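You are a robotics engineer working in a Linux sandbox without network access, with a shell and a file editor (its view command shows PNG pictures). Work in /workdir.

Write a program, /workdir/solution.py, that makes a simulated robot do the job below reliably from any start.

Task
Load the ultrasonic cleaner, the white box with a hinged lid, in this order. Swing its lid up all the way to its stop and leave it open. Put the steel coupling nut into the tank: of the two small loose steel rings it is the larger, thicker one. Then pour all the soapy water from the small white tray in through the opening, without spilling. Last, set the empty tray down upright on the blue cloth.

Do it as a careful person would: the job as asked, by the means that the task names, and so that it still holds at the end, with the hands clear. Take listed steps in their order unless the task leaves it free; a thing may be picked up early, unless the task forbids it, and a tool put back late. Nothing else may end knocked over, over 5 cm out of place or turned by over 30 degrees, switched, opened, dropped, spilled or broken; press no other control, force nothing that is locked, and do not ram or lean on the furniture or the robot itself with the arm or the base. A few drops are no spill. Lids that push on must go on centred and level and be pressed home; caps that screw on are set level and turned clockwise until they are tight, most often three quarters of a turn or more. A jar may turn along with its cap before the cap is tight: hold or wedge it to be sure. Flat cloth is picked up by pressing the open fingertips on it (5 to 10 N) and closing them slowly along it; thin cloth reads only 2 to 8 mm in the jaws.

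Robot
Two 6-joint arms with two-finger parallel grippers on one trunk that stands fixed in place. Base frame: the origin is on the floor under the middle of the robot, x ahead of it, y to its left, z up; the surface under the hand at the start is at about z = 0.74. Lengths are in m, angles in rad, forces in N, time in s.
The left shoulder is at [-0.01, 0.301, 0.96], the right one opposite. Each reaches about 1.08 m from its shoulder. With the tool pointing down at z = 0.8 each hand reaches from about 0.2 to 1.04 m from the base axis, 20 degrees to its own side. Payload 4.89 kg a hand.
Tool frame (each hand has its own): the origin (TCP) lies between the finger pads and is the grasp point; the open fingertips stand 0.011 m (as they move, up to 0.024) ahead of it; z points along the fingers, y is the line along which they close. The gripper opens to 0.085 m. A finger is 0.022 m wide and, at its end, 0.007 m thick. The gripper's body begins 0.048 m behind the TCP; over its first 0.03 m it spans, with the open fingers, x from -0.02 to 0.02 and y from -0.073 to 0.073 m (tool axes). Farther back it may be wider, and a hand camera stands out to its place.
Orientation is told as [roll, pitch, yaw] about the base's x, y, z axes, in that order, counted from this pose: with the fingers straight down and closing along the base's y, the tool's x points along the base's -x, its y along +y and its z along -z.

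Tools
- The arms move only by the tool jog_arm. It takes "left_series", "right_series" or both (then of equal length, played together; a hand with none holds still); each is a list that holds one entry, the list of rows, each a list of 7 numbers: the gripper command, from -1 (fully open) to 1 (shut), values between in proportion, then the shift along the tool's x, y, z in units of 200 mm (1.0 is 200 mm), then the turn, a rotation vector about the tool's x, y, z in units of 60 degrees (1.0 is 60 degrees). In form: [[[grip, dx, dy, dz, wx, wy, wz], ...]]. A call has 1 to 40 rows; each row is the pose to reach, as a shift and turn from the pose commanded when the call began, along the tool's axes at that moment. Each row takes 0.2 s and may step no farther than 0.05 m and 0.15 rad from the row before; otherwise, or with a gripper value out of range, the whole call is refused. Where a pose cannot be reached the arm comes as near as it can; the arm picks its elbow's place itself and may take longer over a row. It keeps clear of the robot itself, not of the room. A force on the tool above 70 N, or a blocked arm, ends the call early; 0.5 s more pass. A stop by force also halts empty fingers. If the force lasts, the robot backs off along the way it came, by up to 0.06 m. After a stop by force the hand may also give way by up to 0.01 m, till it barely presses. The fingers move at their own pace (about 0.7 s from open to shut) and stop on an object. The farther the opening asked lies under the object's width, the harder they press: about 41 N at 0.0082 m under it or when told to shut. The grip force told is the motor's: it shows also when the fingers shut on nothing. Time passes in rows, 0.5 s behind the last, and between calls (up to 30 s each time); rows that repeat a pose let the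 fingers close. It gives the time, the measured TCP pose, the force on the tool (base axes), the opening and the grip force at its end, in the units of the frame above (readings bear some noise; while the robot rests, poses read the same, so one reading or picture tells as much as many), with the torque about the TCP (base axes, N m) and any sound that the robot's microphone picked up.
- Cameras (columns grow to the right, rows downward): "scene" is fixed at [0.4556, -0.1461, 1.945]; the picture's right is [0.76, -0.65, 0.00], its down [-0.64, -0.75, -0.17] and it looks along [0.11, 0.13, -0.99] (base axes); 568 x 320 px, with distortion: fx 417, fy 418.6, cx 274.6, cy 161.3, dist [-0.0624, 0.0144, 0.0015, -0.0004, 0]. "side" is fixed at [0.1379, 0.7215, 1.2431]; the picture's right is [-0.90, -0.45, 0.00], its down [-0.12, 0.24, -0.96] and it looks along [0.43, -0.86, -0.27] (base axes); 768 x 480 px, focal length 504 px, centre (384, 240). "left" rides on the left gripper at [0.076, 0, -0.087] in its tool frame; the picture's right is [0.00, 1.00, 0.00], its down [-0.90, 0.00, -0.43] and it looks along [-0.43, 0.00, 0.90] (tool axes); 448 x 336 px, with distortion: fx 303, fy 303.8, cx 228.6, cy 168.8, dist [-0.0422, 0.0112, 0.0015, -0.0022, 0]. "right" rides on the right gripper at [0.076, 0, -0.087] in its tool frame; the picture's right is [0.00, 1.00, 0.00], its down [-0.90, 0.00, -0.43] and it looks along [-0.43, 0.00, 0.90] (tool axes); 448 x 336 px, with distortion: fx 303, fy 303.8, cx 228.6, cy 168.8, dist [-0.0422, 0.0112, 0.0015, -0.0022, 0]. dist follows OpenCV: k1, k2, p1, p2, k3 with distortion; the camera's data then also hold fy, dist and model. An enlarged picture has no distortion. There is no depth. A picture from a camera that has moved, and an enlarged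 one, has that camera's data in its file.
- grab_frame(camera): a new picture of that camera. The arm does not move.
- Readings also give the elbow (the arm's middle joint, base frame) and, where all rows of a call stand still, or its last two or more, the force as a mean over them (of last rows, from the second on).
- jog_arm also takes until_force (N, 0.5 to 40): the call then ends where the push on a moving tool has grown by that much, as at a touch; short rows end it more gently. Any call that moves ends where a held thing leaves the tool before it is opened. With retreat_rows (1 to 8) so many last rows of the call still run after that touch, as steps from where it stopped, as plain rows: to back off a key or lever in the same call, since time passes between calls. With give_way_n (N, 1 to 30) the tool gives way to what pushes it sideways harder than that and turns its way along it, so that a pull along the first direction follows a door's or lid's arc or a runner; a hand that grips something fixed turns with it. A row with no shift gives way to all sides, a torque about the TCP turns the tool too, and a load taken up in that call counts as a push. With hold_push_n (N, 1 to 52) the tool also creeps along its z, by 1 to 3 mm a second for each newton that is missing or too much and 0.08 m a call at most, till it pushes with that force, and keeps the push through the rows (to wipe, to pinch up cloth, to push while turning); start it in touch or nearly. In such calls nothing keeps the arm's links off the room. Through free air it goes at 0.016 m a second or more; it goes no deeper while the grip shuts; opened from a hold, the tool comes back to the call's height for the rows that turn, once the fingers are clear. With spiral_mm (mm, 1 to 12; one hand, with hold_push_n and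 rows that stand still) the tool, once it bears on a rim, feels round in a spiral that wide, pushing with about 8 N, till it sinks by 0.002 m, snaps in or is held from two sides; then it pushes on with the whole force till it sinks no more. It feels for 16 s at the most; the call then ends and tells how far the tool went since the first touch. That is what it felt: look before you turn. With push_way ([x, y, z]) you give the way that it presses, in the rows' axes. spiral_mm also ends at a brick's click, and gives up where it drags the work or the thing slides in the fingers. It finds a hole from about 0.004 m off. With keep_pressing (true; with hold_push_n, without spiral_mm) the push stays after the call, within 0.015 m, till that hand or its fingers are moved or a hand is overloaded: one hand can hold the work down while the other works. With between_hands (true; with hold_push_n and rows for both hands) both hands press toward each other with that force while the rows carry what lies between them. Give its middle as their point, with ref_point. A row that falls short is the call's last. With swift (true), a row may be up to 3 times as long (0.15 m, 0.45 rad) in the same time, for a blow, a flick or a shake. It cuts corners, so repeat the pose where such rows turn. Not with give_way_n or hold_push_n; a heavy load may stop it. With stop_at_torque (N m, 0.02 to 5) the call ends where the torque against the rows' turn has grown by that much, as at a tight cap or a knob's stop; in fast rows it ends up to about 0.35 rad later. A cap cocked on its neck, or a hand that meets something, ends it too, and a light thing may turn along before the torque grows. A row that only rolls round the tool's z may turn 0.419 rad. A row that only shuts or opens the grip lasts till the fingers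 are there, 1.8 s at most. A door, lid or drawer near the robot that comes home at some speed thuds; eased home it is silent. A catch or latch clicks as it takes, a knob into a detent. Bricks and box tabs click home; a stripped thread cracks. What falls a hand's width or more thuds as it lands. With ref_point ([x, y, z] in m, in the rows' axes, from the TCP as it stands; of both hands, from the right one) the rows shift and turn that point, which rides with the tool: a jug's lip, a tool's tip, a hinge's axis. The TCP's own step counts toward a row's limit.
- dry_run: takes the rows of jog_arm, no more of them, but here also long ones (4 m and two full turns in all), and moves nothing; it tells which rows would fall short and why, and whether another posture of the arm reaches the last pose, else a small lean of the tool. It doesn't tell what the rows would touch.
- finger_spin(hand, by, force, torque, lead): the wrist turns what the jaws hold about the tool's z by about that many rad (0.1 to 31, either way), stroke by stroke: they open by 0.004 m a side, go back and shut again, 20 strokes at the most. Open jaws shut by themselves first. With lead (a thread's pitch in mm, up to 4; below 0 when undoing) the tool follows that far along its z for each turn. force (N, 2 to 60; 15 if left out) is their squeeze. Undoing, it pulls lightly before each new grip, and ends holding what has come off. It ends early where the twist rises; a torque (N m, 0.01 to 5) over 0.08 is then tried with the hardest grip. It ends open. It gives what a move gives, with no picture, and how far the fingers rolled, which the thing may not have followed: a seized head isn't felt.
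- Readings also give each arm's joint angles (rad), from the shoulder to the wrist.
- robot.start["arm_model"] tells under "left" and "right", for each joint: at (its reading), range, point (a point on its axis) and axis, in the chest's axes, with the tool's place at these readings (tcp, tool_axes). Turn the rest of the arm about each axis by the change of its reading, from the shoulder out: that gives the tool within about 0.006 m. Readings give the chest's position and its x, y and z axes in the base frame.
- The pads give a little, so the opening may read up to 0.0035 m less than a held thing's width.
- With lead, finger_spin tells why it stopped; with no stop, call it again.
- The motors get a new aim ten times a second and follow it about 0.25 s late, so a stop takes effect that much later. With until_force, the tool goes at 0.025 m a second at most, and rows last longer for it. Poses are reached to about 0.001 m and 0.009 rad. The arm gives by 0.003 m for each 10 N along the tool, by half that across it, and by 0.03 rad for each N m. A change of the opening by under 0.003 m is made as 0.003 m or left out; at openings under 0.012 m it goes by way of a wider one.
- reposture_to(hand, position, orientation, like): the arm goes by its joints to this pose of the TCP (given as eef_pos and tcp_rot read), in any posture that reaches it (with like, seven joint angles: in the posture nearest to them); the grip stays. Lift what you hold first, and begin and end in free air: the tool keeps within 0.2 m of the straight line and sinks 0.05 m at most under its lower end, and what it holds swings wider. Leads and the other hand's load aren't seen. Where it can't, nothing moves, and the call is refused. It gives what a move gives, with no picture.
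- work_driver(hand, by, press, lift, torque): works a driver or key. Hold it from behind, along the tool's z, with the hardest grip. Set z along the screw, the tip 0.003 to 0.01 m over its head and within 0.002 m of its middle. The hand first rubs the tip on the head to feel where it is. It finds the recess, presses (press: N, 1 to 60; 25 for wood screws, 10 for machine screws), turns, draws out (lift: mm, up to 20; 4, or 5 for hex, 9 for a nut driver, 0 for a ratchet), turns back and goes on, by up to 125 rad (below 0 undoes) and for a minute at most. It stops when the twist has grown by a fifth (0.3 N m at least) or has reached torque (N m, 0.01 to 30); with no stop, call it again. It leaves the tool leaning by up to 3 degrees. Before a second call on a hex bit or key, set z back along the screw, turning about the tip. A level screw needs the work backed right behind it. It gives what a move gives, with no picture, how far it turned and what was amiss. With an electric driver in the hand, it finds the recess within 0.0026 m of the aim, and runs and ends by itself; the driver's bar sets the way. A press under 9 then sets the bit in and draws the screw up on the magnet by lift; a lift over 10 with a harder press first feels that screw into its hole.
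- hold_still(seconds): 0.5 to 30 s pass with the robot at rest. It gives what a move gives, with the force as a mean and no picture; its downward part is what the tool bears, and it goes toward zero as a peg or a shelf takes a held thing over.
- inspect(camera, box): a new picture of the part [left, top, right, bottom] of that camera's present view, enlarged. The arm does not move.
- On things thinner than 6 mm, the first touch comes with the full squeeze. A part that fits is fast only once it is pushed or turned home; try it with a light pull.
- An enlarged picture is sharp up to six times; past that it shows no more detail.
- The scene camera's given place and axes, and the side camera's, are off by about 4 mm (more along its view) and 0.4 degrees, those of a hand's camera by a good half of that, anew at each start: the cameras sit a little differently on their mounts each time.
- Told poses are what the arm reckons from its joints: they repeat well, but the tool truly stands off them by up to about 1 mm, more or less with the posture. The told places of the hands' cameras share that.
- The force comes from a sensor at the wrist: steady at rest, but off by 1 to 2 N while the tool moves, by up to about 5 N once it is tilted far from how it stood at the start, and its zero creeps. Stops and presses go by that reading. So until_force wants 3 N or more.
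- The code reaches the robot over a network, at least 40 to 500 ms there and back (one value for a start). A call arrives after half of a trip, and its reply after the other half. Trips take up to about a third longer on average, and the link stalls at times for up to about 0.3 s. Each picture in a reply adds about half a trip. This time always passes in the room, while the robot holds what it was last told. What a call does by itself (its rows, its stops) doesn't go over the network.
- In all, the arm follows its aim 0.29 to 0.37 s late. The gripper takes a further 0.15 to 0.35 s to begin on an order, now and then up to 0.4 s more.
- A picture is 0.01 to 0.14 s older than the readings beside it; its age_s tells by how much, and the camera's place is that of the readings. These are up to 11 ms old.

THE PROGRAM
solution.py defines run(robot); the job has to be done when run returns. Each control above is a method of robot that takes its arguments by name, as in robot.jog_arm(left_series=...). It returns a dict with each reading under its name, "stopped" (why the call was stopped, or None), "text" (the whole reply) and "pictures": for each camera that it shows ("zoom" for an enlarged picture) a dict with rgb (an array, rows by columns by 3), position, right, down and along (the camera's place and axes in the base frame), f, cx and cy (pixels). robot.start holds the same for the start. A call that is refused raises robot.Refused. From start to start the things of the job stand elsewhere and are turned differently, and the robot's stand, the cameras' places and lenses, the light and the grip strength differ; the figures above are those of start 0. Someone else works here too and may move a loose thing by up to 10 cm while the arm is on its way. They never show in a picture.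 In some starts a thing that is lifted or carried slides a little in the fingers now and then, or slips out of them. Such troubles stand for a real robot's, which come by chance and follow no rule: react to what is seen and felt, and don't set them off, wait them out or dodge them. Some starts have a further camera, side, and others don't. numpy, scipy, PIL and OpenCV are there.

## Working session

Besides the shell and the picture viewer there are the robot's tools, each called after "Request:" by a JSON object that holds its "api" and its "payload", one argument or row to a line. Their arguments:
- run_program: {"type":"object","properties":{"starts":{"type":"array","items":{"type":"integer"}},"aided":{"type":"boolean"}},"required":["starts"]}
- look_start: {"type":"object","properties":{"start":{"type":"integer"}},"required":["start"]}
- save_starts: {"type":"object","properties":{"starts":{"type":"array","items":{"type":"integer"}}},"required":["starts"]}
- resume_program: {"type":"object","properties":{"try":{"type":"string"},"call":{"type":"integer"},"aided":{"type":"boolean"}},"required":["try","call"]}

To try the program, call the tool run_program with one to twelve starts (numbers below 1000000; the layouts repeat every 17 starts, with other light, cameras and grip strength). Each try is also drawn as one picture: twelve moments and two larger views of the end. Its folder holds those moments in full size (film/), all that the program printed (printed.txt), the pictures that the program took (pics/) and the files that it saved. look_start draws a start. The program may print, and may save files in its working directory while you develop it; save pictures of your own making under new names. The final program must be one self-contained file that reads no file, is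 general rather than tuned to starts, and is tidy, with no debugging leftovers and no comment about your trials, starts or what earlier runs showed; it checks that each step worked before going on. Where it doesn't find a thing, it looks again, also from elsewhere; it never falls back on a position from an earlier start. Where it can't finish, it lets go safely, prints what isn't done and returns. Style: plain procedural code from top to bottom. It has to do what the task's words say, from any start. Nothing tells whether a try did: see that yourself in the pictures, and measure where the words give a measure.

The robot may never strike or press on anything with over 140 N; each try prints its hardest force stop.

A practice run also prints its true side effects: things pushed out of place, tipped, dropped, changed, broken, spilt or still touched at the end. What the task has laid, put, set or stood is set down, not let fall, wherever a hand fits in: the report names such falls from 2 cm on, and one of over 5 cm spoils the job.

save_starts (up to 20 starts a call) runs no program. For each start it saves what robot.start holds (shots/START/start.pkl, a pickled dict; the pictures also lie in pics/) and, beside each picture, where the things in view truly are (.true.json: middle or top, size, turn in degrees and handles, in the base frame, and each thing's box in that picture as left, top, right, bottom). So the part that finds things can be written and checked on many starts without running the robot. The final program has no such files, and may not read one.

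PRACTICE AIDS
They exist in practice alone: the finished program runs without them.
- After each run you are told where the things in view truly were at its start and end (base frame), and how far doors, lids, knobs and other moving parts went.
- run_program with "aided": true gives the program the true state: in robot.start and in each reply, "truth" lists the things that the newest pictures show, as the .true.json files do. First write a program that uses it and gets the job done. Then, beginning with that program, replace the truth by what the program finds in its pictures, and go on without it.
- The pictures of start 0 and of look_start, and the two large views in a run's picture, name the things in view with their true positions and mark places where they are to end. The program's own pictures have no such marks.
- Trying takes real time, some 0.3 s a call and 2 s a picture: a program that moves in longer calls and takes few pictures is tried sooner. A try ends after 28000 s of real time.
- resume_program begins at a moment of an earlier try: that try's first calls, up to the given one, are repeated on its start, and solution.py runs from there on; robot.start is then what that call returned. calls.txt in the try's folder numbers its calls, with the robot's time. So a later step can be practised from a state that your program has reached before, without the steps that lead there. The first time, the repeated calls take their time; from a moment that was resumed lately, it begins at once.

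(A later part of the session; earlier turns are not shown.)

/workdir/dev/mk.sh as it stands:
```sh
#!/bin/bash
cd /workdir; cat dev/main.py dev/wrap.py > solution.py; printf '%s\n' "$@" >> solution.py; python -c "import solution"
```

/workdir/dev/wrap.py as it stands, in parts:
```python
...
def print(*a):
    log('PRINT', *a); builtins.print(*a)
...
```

```bash
cd /workdir; sed -n 520,760p dev/main.py
```

```text
        move(robot, "left", drawn_back(nut_grasp(nut, aside), 0.15))
        aimed, nut = nut, nut_near(look(robot, "left"), nut, 0.11)
        if nut is None:
            return False
        if apart(nut, aimed) > 0.015:
            continue
        for back in (0.04, 0.0):
            if not try_move(robot, "left", drawn_back(nut_grasp(nut, aside), back), speed=0.04, until_force=5):
                blocked += 1
                break
            seen = nut_near(look(robot, "left"), nut, 0.01)
            if seen is None or apart(seen, nut) > 0.005:
                break
            nut = seen
        else:
            if take(robot, "left", 0.028, 0.037):
                return True
        move(robot, "left", drawn_back(here("left"), 0.06), speed=0.08)
    return False


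def tank_spot(cleaner, left=0.0):
    """The left tool pose that stands the nut on the tank's floor with the hand clear of the rim."""
    spot = nut_grasp(on(cleaner, 0.010, left - 0.014, TANK_FLOOR), -4)
    spot[3] = max(spot[3], cleaner[2] - 20)
    return spot


def over_tank(cleaner):
    return drawn_back(at_height(tank_spot(cleaner), CLEANER_TOP - 0.015), 0.13)


def place_nut(robot, cleaner):
    """Carry the held nut over the tank, lower it until it touches the floor and let go; return the cleaner's pose."""
    rise(robot, "left", CARRY, speed=0.15)
    for left in (0.0, 0.005, -0.005):
        cleaner = carry_over(robot, "left", OPEN_CLEANER, cleaner, over_tank)
        view = look(robot, "left")
        seen = refine([view], OPEN_CLEANER, cleaner, 0.012)
        if shows(view, OPEN_CLEANER, seen, 0.005, in_view=0.3):
            cleaner = (cleaner + seen) / 2 if apart(seen, cleaner) < 0.012 else seen
        spot = tank_spot(cleaner, left)
        move(robot, "left", at_height(spot, CLEANER_TOP - 0.01), speed=0.1)
        if lower(robot, "left", spot) < 0.015:
            release(robot, "left", 0.040)
            return cleaner
        rise(robot, "left", CLEANER_TOP + 0.005, speed=0.05)
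    raise Stuck("the nut could not be lowered into the tank")


def load_nut(robot, cleaner):
    """Put the nut into the tank, fetching it again if it slips; return the cleaner's pose."""
    nut = find_nut(robot, cleaner)
    for _ in range(6):
        need(nut is not None, "the nut was not found")
        if not pick_nut(robot, cleaner, nut):
            nut = find_nut(robot, cleaner, nut)
            continue
        try:
            cleaner = place_nut(robot, cleaner)
        except Slipped:
            print("The nut slipped out of the fingers; looking for it.")
        let_go_at = here("left")
        over_mouth = np.all(np.abs(within(cleaner, let_go_at)) < (0.075, 0.05))
        rise(robot, "left", CLEANER_TOP + 0.005 if over_mouth else CARRY, speed=0.06)
        move(robot, "left", over_tank(cleaner), speed=0.12)
        release(robot, "left", WIDE)
        if nut_in_view(robot, on(cleaner, 0, 0, TANK_FLOOR), 0.08) is None:
            nut = nut_in_view(robot, on(cleaner, 0, 0, CLEANER_TOP), 0.11)
            if nut is None:
                nut = find_nut(robot, cleaner, None if over_mouth else let_go_at)
            if nut is not None or not over_mouth:
                continue
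            print("The nut was let go within the tank's mouth and lies nowhere outside it.")
        park(robot, "left")
        return cleaner
    raise Stuck("the nut could not be picked up")


# ---------------------------------------------------------------- the tray

def tray_grasp(middle, heading, side):
    """The right tool pose that pinches the left (side 1) or right (side -1) long wall of a standing tray."""
    return np.r_[on(np.r_[middle[:2], heading], -0.005, side * TRAY_WALL, TRAY_GRASP), heading, TRAY_TILT, 0]


def tray_grasps(cleaner, tray):
    """The ways to take the tray, as (heading, side): first those well clear of the cleaner that turn the wrist least."""
    ways = []
    for heading in tray[2] + np.array([-180, 0, 180]):
        for side in (1, -1):
            gap = clearance(cleaner, tray_grasp(tray, heading, side))
            turning = abs(heading - tray[2]) / 3 + abs(heading - cleaner[2] - 90 * side)
            if gap > 0.004 and abs(heading - cleaner[2]) < 115:
                ways.append((turning - 4000 * min(gap, 0.025), heading, side))
    return [(heading, side) for _, heading, side in sorted(ways)]


def end_wall_in_place(view, tray, heading, side):
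    """Whether the foot of the tray's near end shows where it should, with the fingers astride the long wall."""
    pose = np.r_[tray[:2], heading]
    points = [[on(pose, ahead, side * left, TABLE + 0.002) for left in (0.005, 0.015, 0.025)]
              for ahead in np.arange(-0.080, -0.056, 0.001)]
    profile = sample(view, "white", np.array(points)).mean(axis=1)
    return np.nan_to_num(profile[3:] - profile[:-3]).max() > 20


def pick_tray(robot, cleaner, tray):
    """Pinch the tray by a long wall and lift it; return the side that is held."""
    blocked, doubted = 0, []
    for _ in range(6):
        rise(robot, "right", CARRY)
        tray = locate(robot, TRAY, "right", over_tray, tray)
        ways = tray_grasps(cleaner, tray)
        need(ways, "there is no room for the hand at the tray")
        heading, side = ways[blocked % len(ways)]
        want_opening("right", 0.035)
        if abs(heading - tray[2]) > 90:
            move(robot, "right", np.r_[here("right")[:3], heading, 0, 0])
        move(robot, "right", drawn_back(tray_grasp(tray, heading, side), 0.13), slack=0.05)
        view = look(robot, "right")
        seen = refine([view], TRAY, tray, 0.005)
        if apart(seen, tray) > 0.012 or not shows(view, TRAY, seen, 0.003):
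            continue
        tray = np.r_[(seen[:2] + tray[:2]) / 2, tray[2]]
        if not try_move(robot, "right", tray_grasp(tray, heading, side), speed=0.04, until_force=5):
            blocked += 1
        elif (any(apart(tray, pose) < 0.005 for pose in doubted)
              or end_wall_in_place(look(robot, "right"), tray, heading, side)):
            if take(robot, "right", 0.001, 0.008):
                rise(robot, "right", TRAY_GRASP + 0.02, speed=0.03)
                rise(robot, "right", CARRY, speed=0.06)
                return side
        else:
            doubted.append(tray)
        move(robot, "right", drawn_back(here("right"), 0.07), slack=0.03, speed=0.08)
    raise Stuck("the tray could not be picked up")


def pouring(cleaner, side, angle):
    """The right tool pose with the tray tipped by an angle about its far lip, which hangs over the tank's middle."""
    heading = cleaner[2] + 90 * side
    ahead = way(heading)
    sine, cosine = np.sin(np.radians(angle)), np.cos(np.radians(angle))
    lip = on(cleaner, 0, 0, CLEANER_TOP + np.interp(angle, (0, 15, 45), (0.075, 0.055, 0.025))) - 0.005 * ahead
    place = (lip - 0.075 * (cosine * ahead - sine * UP) - (TRAY_RIM - TRAY_GRASP) * (sine * ahead + cosine * UP)
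             + side * TRAY_WALL * way(heading + 90))
    return np.r_[place, heading, TRAY_TILT - angle, 0]


def pour(robot, cleaner, side):
    """Tip the held tray past upright over the tank and level it again; return the weight that it lost."""
    cleaner = carry_over(robot, "right", OPEN_CLEANER, cleaner, lambda seen: pouring(seen, side, 0),
                         speed=0.08, turning=22)
    full = force("right")[2]
    for first, last, rest in ((0, 35, 3), (35, 70, 3), (70, 105, 14), (105, 0, 4)):
        tips = [*np.linspace(first, last, 23)[1:]] + [last] * rest
        need(play(robot, "right", [pouring(cleaner, side, angle) for angle in tips]), "the tray could not be tipped")
    return force("right")[2] - full


def set_on_cloth(robot, cloth, side):
    """Stand the held tray on the middle of the cloth; return the poses of tray and cloth."""
    heading = 25 + 35 * side
    cloth = carry_over(robot, "right", CLOTH, cloth, lambda seen: at_height(tray_grasp(seen, heading, side), CARRY),
                       speed=0.15, turning=30)
    spot = tray_grasp(cloth, heading, side)
    move(robot, "right", at_height(spot, TRAY_GRASP + 0.035), speed=0.1)
    need(lower(robot, "right", spot) < 0.03, "something is in the tray's way on the cloth")
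    release(robot, "right", 0.035)
    rise(robot, "right", CARRY, speed=0.1)
    return np.r_[cloth[:2], heading], cloth


def inside_tint(robot, tray):
    """How blue-green the tray's floor looks to the right camera; the water adds about 0.05."""
    points = trace(tray[None], 0.09, 0.045, 0.011, 64)[0][0]
    points = np.c_[points.real, points.imag, np.full(len(points), TABLE + 0.02)]
    return np.nanmedian(sample(look(robot, "right"), "tint", points))


def empty_tray(robot, cleaner, done):
    """Pour the tray out and stand it on the cloth, fetching it again if it slips or a check fails."""
    cloth = locate(robot, CLOTH, "left", beside_cloth)
    tray = locate(robot, TRAY, "right", over_tray)
    tint_when_full = inside_tint(robot, tray)
    for _ in range(5):
        try:
            side = pick_tray(robot, cleaner, tray)
            if "water" not in done and pour(robot, cleaner, side) > 0.4:
                done.add("water")
            cloth = locate(robot, CLOTH, "left", beside_cloth, cloth)
            tray, cloth = set_on_cloth(robot, cloth, side)
        except Slipped:
            print("The tray slipped out of the fingers; looking for it.")
            rise(robot, "right", 1.05)
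            tray = None
            continue
        tray = locate(robot, TRAY, "right", over_tray, tray)
        if inside_tint(robot, tray) > tint_when_full - 0.025:
            done.discard("water")
            continue
        done.add("water")
        corners = [on(tray, ahead, left, TABLE) for ahead in (-0.07, 0.07) for left in (-0.044, 0.044)]
        if np.abs(within(cloth, corners)).max() < 0.115:
            return
    raise Stuck("the tray would not be emptied and stood on the cloth")


# ---------------------------------------------------------------- the job

def let_go(robot):
    """Stand whatever is still held back where it was taken from, and lift both hands clear."""
    for hand in grips:
        try:
            if hand in loads:
                taken_at = loads[hand]["pose"]
                try_move(robot, hand, at_height(here(hand), 1.0), speed=0.06)
                try_move(robot, hand, np.r_[here(hand)[:4], taken_at[4:]], turning=20)
                try_move(robot, hand, at_height(taken_at, CARRY), speed=0.08, turning=20)
                lower(robot, hand, taken_at)
                release(robot, hand, readings[hand + "_opening"] + 0.02)
            try_move(robot, hand, at_height(here(hand), max(here(hand)[2], 1.0)), speed=0.05, until_force=10)
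        except (Slipped, robot.Refused):
            print(f"The {hand} hand could not be cleared.")


def run(robot):
    readings.update(robot.start)
    loads.clear()
    for hand in ("left", "right"):
        _, pitch, yaw = np.degrees(readings[hand + "_tcp_rot"])
        angles[hand] = np.array([yaw, -pitch, 0.0])
        want_opening(hand, WIDE)
    done = set()
    try:
        cleaner = open_lid(robot)
        done.add("lid")
        cleaner = load_nut(robot, cleaner)
        done.add("nut")
        empty_tray(robot, cleaner, done)
```

```bash
cd /workdir; sed -n 755,770p dev/main.py; awk 'length>120{print FILENAME": "FNR": "length}' dev/main.py; cat dev/wrap.py; cat dev/stat.py; python - <<'E'
import ast,collections
src=open('/workdir/dev/main.py').read()
t=ast.parse(src)
names=collections.Counter(n.id for n in ast.walk(t) if isinstance(n,ast.Name) and isinstance(n.ctx,ast.Load))
for n in t.body:
    if isinstance(n,ast.Assign):
        for x in n.targets:
            if names[x.id]==0: print('unused',x.id)
    if isinstance(n,(ast.FunctionDef,ast.ClassDef)) and names[n.name]==0: print('unused',n.name)
for f in ast.walk(t):
    if isinstance(f,ast.FunctionDef):
        loads={n.id for n in ast.walk(f) if isinstance(n,ast.Name) and isinstance(n.ctx,ast.Load)}
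        st={n.id for n in ast.walk(f) if isinstance(n,ast.Name) and isinstance(n.ctx,ast.Store)}|{a.arg for a in f.args.args}
        if st-loads-{'_'}: print(f.name,st-loads)
E
```

```text
    try:
        cleaner = open_lid(robot)
        done.add("lid")
        cleaner = load_nut(robot, cleaner)
        done.add("nut")
        empty_tray(robot, cleaner, done)
        done.add("tray")
        park(robot, "right")
        print("Done: the lid is up, the nut and the water are in the tank, and the tray stands on the cloth.")
    except (Stuck, robot.Refused) as trouble:
        let_go(robot)
        left_over = "; ".join(words for step, words in STEPS.items() if step not in done)
        print(f"Stopped, because {trouble}. Not done: {left_over or 'only parking the hand'}.")
dev/main.py: 607: 121


# ===== practice wrapper =====
import builtins, pickle, json, sys
np.set_printoptions(suppress=True, precision=3, linewidth=200)
def log(*a):
    with open('log.txt', 'a') as f: builtins.print(*a, file=f)
def print(*a):
    log('PRINT', *a); builtins.print(*a)
import random
WATCH = False; DROPS = [0]; FAKE = []; TDROP = []
TR = {}; SEEN = {}; NPIC = [0]
NAMES = ('coupling nut', 'soapy water tray', 'wiping cloth', 'ultrasonic cleaner', 'steel ferrule')
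class Spy:
    def __init__(s, robot): s.r = robot; s.start = robot.start; s.Refused = robot.Refused; note(robot.start)
    def jog_arm(s, **k):
        h = 'left' if 'left_series' in k else 'right'
        rows = k[h + '_series'][0]
        if DROPS[0] and h == 'left' and h in loads and len(rows) > 6 and 'until_force' not in k and random.random() < 0.6:
            DROPS[0] -= 1; n = random.randrange(0, len(rows) - 5); rows = [list(x) for x in rows[:n + 4]]
            for x in rows[n:]: x[0] = -0.1
            r = s.r.jog_arm(left_series=[rows]); log('DROP', n, r['left_eef_pos'])
            k = dict(left_series=[[[1, 0, 0, 0, 0, 0, 0]] * 3])
        who = sys._getframe(1); who = [who := who.f_back for _ in range(6) if who.f_back]; who = [x.f_code.co_name for x in who]
        if TDROP and h == 'right' and h in loads and len(rows) > 9 and TDROP[0][0] in who:
            n = int(TDROP.pop(0)[1] * (len(rows) - 1)); rows = [list(x) for x in rows[:n + 1]] + [list(rows[n])] * 3
            for x in rows[n:]: x[0] = 0.3
            r = s.r.jog_arm(right_series=[rows[-40:]]); log('DROP', n, r['right_eef_pos'])
            k = dict(right_series=[[[1, 0, 0, 0, 0, 0, 0]] * 3])
        r = s.r.jog_arm(**k)
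        fr = sys._getframe(1); names = []
        while fr and fr.f_code.co_name != 'run': names.append(fr.f_code.co_name); fr = fr.f_back
        names = [n for n in names if n not in ('play', 'try_move', 'move', '_play', 'w')]
        log(' ', h, 't', r['time_s'], '<'.join(names[:2]), len(k[h + '_series'][0]), r[h + '_eef_pos'], 'F', r[h + '_wrist_force'], 'o', r[h + '_opening'], r[h + '_grip_force'], 'q', np.round(r[h + '_joint angles'], 2)[[0, 1, 3, 4, 5, 6]], ('STOP ' + r['stopped'][:60]) if r['stopped'] else '')
        for l in r['text'].split('\n'):
            if 'ound' in l or 'short' in l: log('TEXT', l[:300])
        if WATCH and h == 'right' and h in loads:
            readings.update(r); log('   torque', r['right_wrist_torque']); s.watch('right')
        return r
    def watch(s, cam):
        return (lambda: s.grab_frame(cam))()
    def pic(s, r, key, cam):
        NPIC[0] += 1; name = 'p%03d_%s' % (NPIC[0], cam)
        fr = sys._getframe(3); note(r)
        pickle.dump(dict(pic=r['pictures'][key], cam=cam, truth=dict(TR), readings={k: v for k, v in readings.items() if k not in ('pictures', 'truth', 'arm_model')}, by=fr.f_code.co_name), open(name + '.pkl', 'wb'))
        cv2.imwrite(name + '.png', r['pictures'][key]['rgb'][:, :, ::-1]); log('PIC', name, fr.f_code.co_name)
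        return r
    def grab_frame(s, camera): return s.pic(s.r.grab_frame(camera=camera), camera, camera)
    def inspect(s, camera, box): return s.pic(s.r.inspect(camera=camera, box=box), 'zoom', camera)
    def __getattr__(s, n): return getattr(s.r, n)
def note(r):
    for t in r.get('truth') or []:
        n = t['name']; TR[n] = t
        if n in NAMES:
            c = np.array(t['centre']); h = {'coupling nut': 'left', 'soapy water tray': 'right'}.get(n)
            if h in loads:
                p, R = tool(h); log('INHAND', n, np.round(R.T @ (c - p) * 1000, 1), t.get('yaw'), t.get('tilt'))
            elif n in SEEN and np.linalg.norm(c - SEEN[n]) > 0.003: log('MOVED', n, SEEN[n], c, t.get('yaw'), t.get('tilt'))
            SEEN[n] = c
def spy(name, show):
    f = globals()[name]
    def w(*a, **k):
        v = f(*a, **k); log(name.upper(), show(v, *a, **k)); return v
    globals()[name] = w
def off(n, p):
    return None if n not in TR or p is None else np.round((p[:2] - np.array(TR[n]['centre'][:2])) * 1000, 1)
LONG = {'cleaner': 'ultrasonic cleaner', 'open cleaner': 'ultrasonic cleaner', 'tank': 'ultrasonic cleaner', 'tray': 'soapy water tray', 'cloth': 'wiping cloth'}
def show_shows(v, view, thing, pose, band=0.0, in_view=0.6):
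    c = contrasts(view, thing, pose[None], band or 2.5 * thing['fine'])[0]; s = c[~np.isnan(c)]
    return '%s %s band %.3f view %.2f/%.2f good %.2f pose %s off %s' % (thing['name'], bool(v), band, len(s) / len(c), in_view, np.mean(s > 0.15) if len(s) else 0, pose, off(LONG[thing['name']], pose))
spy('shows', show_shows)
spy('rings', lambda v, view, m, span, floor: '%.3f %.3f %s' % (span, floor, [(round(float(l), 2), str(p[:2]), str(off('coupling nut', p))) for l, p in v[:2]]))
spy('lower', lambda v, *a: round(v, 4)); spy('pour', lambda v, *a: round(v, 2)); spy('swing_lid', lambda v, *a: v)
spy('tray_grasps', lambda v, *a: np.round(v)); spy('inside_tint', lambda v, *a: round(float(v), 3)); spy('take', lambda v, *a: v)
_run = run
def run(robot): _run(Spy(robot))
spy('end_wall_in_place', lambda v, *a: v)

def show_fits(v, views, thing, middle, span):
    sc = np.array([scores([w], thing, v[:2], thing['coarse'] / 2) for w in views])
    return '%s n%d from %s best %s %s second %s %s off %s' % (thing['name'], len(views), np.round(middle[:2], 3), v[0], sc[:, 0].round(2), v[1][:2], sc[:, 1].round(2), off(LONG[thing['name']], v[0]))
spy('fits', show_fits)

def fake(tag, v, lo=0.03, hi=0.10, dirs=(0, 360)):
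    if tag in FAKE and v is not None:
        FAKE.remove(tag); d = random.uniform(lo, hi) * way(random.uniform(*dirs)); log('FAKE', tag, d[:2]); v = np.array(v); v[:2] += d[:2]
    return v
def hook(name, before=None, after=None):
    f = globals()[name]
    def w(*a, **k):
        if before: a = before(list(a))
        v = f(*a, **k)
        return after(v, a) if after else v
    globals()[name] = w
def arg(i, tag, **k):
    def b(a): a[i] = fake(tag, a[i], **k); return a
    return b
hook('find_nut', after=lambda v, a: fake('nut', v, dirs=(60, 240)))
hook('nut_near', after=lambda v, a: fake('nut_late', v, 0.005, 0.014) if a[2] > 0.1 else v)
def near_tray(v, a):
    if a[1] is TRAY and len(a) > 4:
        if 'near' in FAKE: FAKE.remove('near'); return v + [-0.074, -0.028, 0]
        return fake('tray', v, dirs=(90, 270))
    return v
hook('locate', after=near_tray)
hook('swing_lid', before=arg(1, 'lid')); hook('place_nut', before=arg(1, 'tank', dirs=(90, 270))); hook('pour', before=arg(1, 'pour', dirs=(90, 270)))
hook('set_on_cloth', before=arg(1, 'cloth'))
_tm = try_move
def try_move(robot, hand, pose, *a, **k):
    return _tm(robot, hand, pose, *a, **k)
import sys, re, glob, collections, numpy as np
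S = collections.defaultdict(list)
for d in sorted(sum([glob.glob('runs/%s*' % p) for p in sys.argv[1:]], [])):
    k = collections.Counter(); s = d.split('start')[1]
    for l in open(d + '/log.txt'):
        m = re.match(r'SHOWS (.*?) (True|False) band (\S+) view (\S+)/(\S+) good (\S+)', l)
        if m:
            key = 'SHOWS %s %s' % (m[1], m[3]); k[key] += 1
            S[key + ' #%d good' % min(k[key], 3)].append((float(m[6]), s)); 
            if m[2] == 'False': print(s, l.strip()[:120])
        m = re.match(r'RINGS (\S+) (\S+) \[\((\S+),.*?\), \((\S+),', l)
        if m: S['RINGS %s %s' % (m[1], m[2])].append((float(m[3]), s)); S['RINGS 2nd %s %s' % (m[1], m[2])].append((float(m[4]), s))
        m = re.match(r'(LOWER|POUR) (\S+)', l)
        if m: k[m[1]] += 1; S['%s #%d' % (m[1], k[m[1]])].append((float(m[2]), s))
        if re.match(r'(TAKE|SWING_LID|END_WALL_IN_PLACE) False|PRINT (?!Done)', l): print(s, l.strip()[:150])
        if 'STOP' in l and 'lower<' not in l: print(s, l.strip()[:220])
for k, v in sorted(S.items()):
    v = sorted(v); print('%-40s n=%d min %s med %s max %s' % (k, len(v), v[:2], v[len(v) // 2][0], v[-1]))
```

```bash
cd /workdir; ls runs | tail -20; for s in 1 9; do echo == $s; cat runs/019_start$s/log.txt | tail -60; done
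```

```text
014_start111
014_start117
015_start10
015_start13
015_start5
015_start6
016_start10
016_start102
016_start105
016_start111
016_start117
017_start10
017_start16
018_start1
018_start11
018_start12
018_start7
019_start1
019_start3
019_start9
== 1
  right t 241.6 pour<empty_tray 26 [0.7243, -0.2731, 0.9329] F [0.4, 1.1, -0.3] o 0.0029 30.2 q [-0.19  0.5   1.58  1.96  0.96 -1.77] 
POUR 1.3
  left t 242.8 locate<empty_tray 1 [0.3358, 0.4534, 1.2145] F [0.2, 1.8, -0.5] o 0.0851 0.0 q [-1.   -0.5   1.73  0.87  1.24 -2.43] 
INHAND soapy water tray [  2.  -42.4  15.6] 88.0 0
PIC p042_left locate
FITS cloth n1 from [0.412 0.096] best [ 0.416  0.096 88.006] [0.99] second [0.416 0.096] [0.99] off [-1.4 -1.5]
SHOWS cloth True band 0.000 view 1.00/0.60 good 1.00 pose [ 0.416  0.096 88.006] off [-1.4 -1.5]
DROP 22 [0.402, 0.0834, 0.9315]
  right t 251.4 carry_over<set_on_cloth 3 [0.402, 0.0834, 0.9315] F [0.7, -0.2, 0.1] o 0.0 28.0 q [ 0.65  0.26  2.16  2.98  1.33 -0.36] 
PRINT The tray slipped out of the fingers; looking for it.
  right t 253.9 rise<empty_tray 8 [0.4023, 0.0834, 1.0502] F [0.7, 0.1, 0.5] o 0.0 27.7 q [ 0.65  0.06  2.02  2.65  1.33 -0.36] 
MOVED soapy water tray [ 0.767 -0.267  0.919] [0.446 0.068 0.762] 64.0 0
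PIC p043_scene rough_poses
PIC p044_left rough_poses
PIC p045_right rough_poses
FITS tray n3 from [ 0.62 -0.05] best [ 0.448  0.067 63.398] [0.61 0.79 0.  ] second [0.7   0.075] [0.51 0.69 0.19] off [ 2.4 -0.9]
SHOWS tray True band 0.012 view 1.00/0.50 good 0.79 pose [ 0.448  0.067 63.398] off [ 2.4 -0.9]
  right t 258.7 locate<pick_tray 8 [0.4393, 0.0495, 1.062] F [-0.3, -0.1, 0.8] o 0.0851 0.2 q [ 0.66  0.24  1.5   1.75  1.57 -0.44] 
PIC p046_right locate
FITS tray n1 from [0.448 0.067] best [ 0.447  0.068 63.257] [0.95] second [0.455 0.081] [0.55] off [ 1.3 -0.5]
SHOWS tray True band 0.000 view 1.00/0.60 good 1.00 pose [ 0.447  0.068 63.257] off [ 1.3 -0.5]
TRAY_GRASPS [[63.  1.]
 [63. -1.]]
  right t 261.8 pick_tray<empty_tray 8 [0.373, 0.0152, 0.8824] F [0.4, 0.6, 0.3] o 0.0352 0.1 q [ 0.55  0.24  2.4   3.17  1.26 -0.47] 
PIC p047_right pick_tray
SHOWS tray True band 0.003 view 0.90/0.60 good 0.93 pose [ 0.449  0.072 63.199] off [2.7 3.9]
  right t 269.5 pick_tray<empty_tray 26 [0.4079, 0.0844, 0.7752] F [0.3, -0.2, 1.0] o 0.0352 0.0 q [ 0.64  0.66  2.19  3.4   1.31 -0.39] 
PIC p048_right pick_tray
END_WALL_IN_PLACE True
  right t 271.5 take<pick_tray 3 [0.4078, 0.0844, 0.7753] F [0.3, -0.3, 0.5] o 0.0029 29.5 q [ 0.64  0.66  2.2   3.42  1.32 -0.39] 
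TAKE True
  right t 273.7 rise<pick_tray 6 [0.408, 0.0847, 0.7942] F [0.2, -0.1, -0.1] o 0.0029 29.6 q [ 0.64  0.61  2.2   3.36  1.31 -0.39] 
  right t 278.5 rise<pick_tray 19 [0.4081, 0.0841, 0.9334] F [0.6, 0.3, -0.3] o 0.0029 29.2 q [ 0.64  0.26  2.15  2.97  1.31 -0.39] 
  left t 279.6 locate<empty_tray 1 [0.3399, 0.4541, 1.2146] F [-0.4, 1.6, -0.8] o 0.0851 0.1 q [-0.99 -0.49  1.73  0.88  1.23 -2.41] 
INHAND soapy water tray [  5.9 -42.6  12.1] 63.0 0
PIC p049_left locate
FITS cloth n1 from [0.416 0.096] best [ 0.415  0.097 -2.04 ] [0.97] second [0.416 0.097] [0.97] off [-1.8 -1.3]
SHOWS cloth True band 0.000 view 1.00/0.60 good 1.00 pose [ 0.415  0.097 -2.04 ] off [-1.8 -1.3]
  right t 282.5 carry_over<set_on_cloth 7 [0.3763, 0.1141, 0.9326] F [-0.1, 0.3, -0.3] o 0.0029 29.6 q [ 0.75  0.28  2.13  3.    1.41 -0.24] 
INHAND soapy water tray [  6.  -42.7  11.4] 60.0 0
PIC p050_scene carry_over
INHAND soapy water tray [  6.  -42.7  11.4] 60.0 0
PIC p051_left carry_over
INHAND soapy water tray [  6.  -42.7  11.4] 60.0 0
PIC p052_right carry_over
FITS cloth n3 from [0.415 0.097] best [ 0.418  0.097 -1.764] [0.6  0.94 0.17] second [0.417 0.096] [0.6  0.94 0.17] off [ 0.9 -1.2]
  right t 286.8 set_on_cloth<empty_tray 10 [0.3754, 0.1129, 0.8103] F [0.2, 0.1, 0.2] o 0.0029 29.6 q [ 0.75  0.58  2.18  3.35  1.41 -0.24] 
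  right t 291.7 lower<set_on_cloth 22 [0.3766, 0.114, 0.7761] F [0.1, -0.5, 3.3] o 0.0029 30.0 q [ 0.75  0.67  2.17  3.43  1.4  -0.25] STOP stopped in row 21 (right hand): the force on the tool change
LOWER 0.0011
  right t 293.6 release<set_on_cloth 1 [0.3756, 0.1147, 0.7745] F [0.3, 0.1, 0.6] o 0.0347 0.0 q [ 0.75  0.67  2.17  3.42  1.4  -0.24] 
  right t 297.2 rise<set_on_cloth 13 [0.3754, 0.1142, 0.9334] F [1.2, 0.5, -0.4] o 0.0347 0.1 q [ 0.75  0.28  2.13  3.    1.4  -0.25] 
  right t 299.5 locate<empty_tray 7 [0.4064, 0.0796, 1.0633] F [0.1, 0.9, 0.5] o 0.0851 0.1 q [ 0.74  0.25  1.49  1.74  1.57 -0.3 ] 
MOVED soapy water tray [0.414 0.094 0.92 ] [0.414 0.095 0.762] 60.0 0
PIC p053_right locate
FITS tray n1 from [0.415 0.097] best [ 0.416  0.093 60.102] [0.92] second [0.429 0.118] [0.54] off [ 2.  -1.5]
SHOWS tray True band 0.000 view 1.00/0.60 good 1.00 pose [ 0.416  0.093 60.102] off [ 2.  -1.5]
PIC p054_right inside_tint
INSIDE_TINT -0.01
  right t 305.4 park 20 [0.4498, -0.379, 1.241] F [-0.4, 1.1, 0.4] o 0.0851 0.0 q [-0.24 -0.26  1.54  1.28  1.57 -0.25] 
PRINT Done: the lid is up, the nut and the water are in the tank, and the tray stands on the cloth.
== 9
  right t 244.6 pour<empty_tray 26 [0.7305, -0.113, 0.934] F [0.6, -1.1, -0.7] o 0.0028 36.3 q [0.42 0.84 0.94 1.5  2.12 2.09] 
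POUR 1.6
  left t 245.7 locate<empty_tray 1 [0.3406, 0.4593, 1.2149] F [0.4, 2.8, 0.7] o 0.0851 0.1 q [-1.   -0.48  1.72  0.88  1.23 -2.42] 
INHAND soapy water tray [ 1.6 42.7 27. ] 89.0 4
PIC p042_left locate
FITS cloth n1 from [0.416 0.101] best [ 0.417  0.101 88.029] [1.] second [0.416 0.101] [1.] off [-0.3  2.9]
SHOWS cloth True band 0.000 view 1.00/0.60 good 1.00 pose [ 0.417  0.101 88.029] off [-0.3  2.9]
DROP 18 [0.419, 0.0522, 0.9325]
  right t 253.5 carry_over<set_on_cloth 3 [0.419, 0.0522, 0.9325] F [0.7, -0.2, 1.3] o 0.0 33.4 q [0.91 0.35 1.94 2.57 2.12 1.07] 
PRINT The tray slipped out of the fingers; looking for it.
  right t 256.1 rise<empty_tray 8 [0.4191, 0.0519, 1.0499] F [0.7, -0.3, 1.6] o 0.0 33.7 q [0.91 0.19 1.79 2.26 2.12 1.06] 
MOVED soapy water tray [ 0.773 -0.128  0.911] [0.439 0.084 0.762] 165.0 0
PIC p043_scene rough_poses
PIC p044_left rough_poses
PIC p045_right rough_poses
FITS tray n3 from [ 0.62 -0.05] best [  0.438   0.086 -15.863] [0.55 0.86 0.21] second [0.695 0.05 ] [0.51 0.31 0.48] off [-1.3  1.8]
SHOWS tray True band 0.012 view 1.00/0.50 good 1.00 pose [  0.438   0.086 -15.863] off [-1.3  1.8]
  right t 261.1 locate<pick_tray 8 [0.42, 0.0911, 1.0626] F [-0.3, -1.1, 0.1] o 0.0851 0.1 q [0.74 0.29 1.44 1.74 1.57 1.02] 
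PIC p046_right locate
FITS tray n1 from [0.438 0.086] best [  0.437   0.086 -15.411] [0.96] second [0.419 0.091] [0.54] off [-1.7  1.6]
SHOWS tray True band 0.000 view 1.00/0.60 good 1.00 pose [  0.437   0.086 -15.411] off [-1.7  1.6]
TRAY_GRASPS [[-15.  -1.]
 [-15.   1.]]
  right t 264.2 pick_tray<empty_tray 8 [0.3486, 0.0659, 0.8822] F [0.5, 0.1, 2.2] o 0.0353 0.0 q [1.03 0.4  2.   2.58 2.16 1.25] 
PIC p047_right pick_tray
SHOWS tray True band 0.003 view 0.88/0.60 good 1.00 pose [  0.44    0.086 -15.427] off [0.8 2.2]
  right t 272.0 pick_tray<empty_tray 26 [0.4222, 0.0463, 0.7749] F [0.1, 0.0, 2.2] o 0.0353 0.1 q [0.9  0.66 2.01 2.93 2.13 1.09] 
PIC p048_right pick_tray
END_WALL_IN_PLACE True
  right t 274.0 take<pick_tray 3 [0.4221, 0.0462, 0.7749] F [0.7, -0.3, 1.5] o 0.0028 36.6 q [0.9  0.66 2.01 2.94 2.12 1.08] 
TAKE True
  right t 276.2 rise<pick_tray 6 [0.4222, 0.0461, 0.7949] F [0.7, -0.8, 0.7] o 0.0028 36.7 q [0.9  0.61 2.01 2.89 2.13 1.09] 
  right t 280.9 rise<pick_tray 19 [0.4223, 0.046, 0.9322] F [0.4, -0.4, 0.7] o 0.0028 36.7 q [0.9  0.34 1.94 2.55 2.13 1.09] 
  left t 282.1 locate<empty_tray 1 [0.341, 0.4585, 1.2149] F [-0.1, 3.3, 0.3] o 0.0851 0.1 q [-1.   -0.49  1.72  0.88  1.23 -2.43] 
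INHAND soapy water tray [ 5.  42.3 18.7] 164.0 1
PIC p049_left locate
FITS cloth n1 from [0.417 0.101] best [ 0.416  0.101 -1.444] [0.96] second [0.416 0.1  ] [0.96] off [-0.5  3. ]
SHOWS cloth True band 0.000 view 1.00/0.60 good 1.00 pose [ 0.416  0.101 -1.444] off [-0.5  3. ]
  right t 284.8 carry_over<set_on_cloth 6 [0.4045, 0.06, 0.9338] F [-0.4, 0.1, 0.8] o 0.0028 36.9 q [0.93 0.34 1.96 2.59 2.11 1.02] 
INHAND soapy water tray [ 5.7 41.8 18.9] 170.0 1
PIC p050_scene carry_over
INHAND soapy water tray [ 5.7 41.8 18.9] 170.0 1
PIC p051_left carry_over
INHAND soapy water tray [ 5.7 41.8 18.9] 170.0 1
PIC p052_right carry_over
FITS cloth n3 from [0.416 0.101] best [ 0.414  0.099 87.387] [0.67 0.97 0.17] second [0.415 0.1  ] [0.65 0.97 0.17] off [-3.3  0.8]
  right t 289.2 set_on_cloth<empty_tray 10 [0.4036, 0.0598, 0.8101] F [0.1, 0.4, 0.8] o 0.0028 36.7 q [0.93 0.58 2.03 2.91 2.11 1.02] 
  right t 293.8 lower<set_on_cloth 22 [0.4051, 0.0603, 0.782] F [0.9, -0.9, 5.1] o 0.0028 36.6 q [0.92 0.64 2.03 2.98 2.09 1.01] STOP stopped in row 18 (right hand): the force on the tool change
LOWER 0.007
  right t 295.6 release<set_on_cloth 1 [0.4036, 0.0601, 0.7807] F [0.5, -0.4, 1.2] o 0.0347 0.0 q [0.94 0.65 2.02 2.98 2.12 1.03] 
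  right t 298.9 rise<set_on_cloth 12 [0.4041, 0.0605, 0.9329] F [0.5, -0.4, 1.0] o 0.0347 0.1 q [0.93 0.34 1.96 2.6  2.11 1.03] 
  right t 301.3 locate<empty_tray 7 [0.3979, 0.1044, 1.0633] F [0.1, -1.0, -0.1] o 0.0851 0.0 q [0.78 0.29 1.44 1.73 1.57 0.96] 
MOVED soapy water tray [0.418 0.1   0.915] [0.417 0.1   0.762] 170.0 0
PIC p053_right locate
FITS tray n1 from [0.416 0.101] best [ 0.415  0.102 -9.926] [0.96] second [0.396 0.105] [0.55] off [-2.4  2.2]
SHOWS tray True band 0.000 view 1.00/0.60 good 1.00 pose [ 0.415  0.102 -9.926] off [-2.4  2.2]
PIC p054_right inside_tint
INSIDE_TINT -0.009
  right t 307.5 park 21 [0.4526, -0.3791, 1.2399] F [-0.3, -0.5, -0.1] o 0.0851 0.1 q [-0.24 -0.24  1.53  1.28  1.58 -0.24] 
PRINT Done: the lid is up, the nut and the water are in the tank, and the tray stands on the cloth.
```

```bash
cd /workdir; sed -n 607p dev/main.py; python - <<'E'
p='/workdir/dev/main.py'
s=open(p).read()
s=s.replace('"""The ways to take the tray, as (heading, side): first those well clear of the cleaner that turn the wrist least."""','"""The ways to take the tray, as (heading, side): the roomiest first, then those that turn the wrist least."""')
open(p,'w').write(s)
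E
awk 'length>120{print FILENAME": "FNR": "length}' dev/main.py; dev/mk.sh; tail -3 solution.py; python -c "print([(s,s%17) for s in range(200,224)])"
```

```text
    """The ways to take the tray, as (heading, side): first those well clear of the cleaner that turn the wrist least."""
def try_move(robot, hand, pose, *a, **k):
    return _tm(robot, hand, pose, *a, **k)

[(200, 13), (201, 14), (202, 15), (203, 16), (204, 0), (205, 1), (206, 2), (207, 3), (208, 4), (209, 5), (210, 6), (211, 7), (212, 8), (213, 9), (214, 10), (215, 11), (216, 12), (217, 13), (218, 14), (219, 15), (220, 16), (221, 0), (222, 1), (223, 2)]
```

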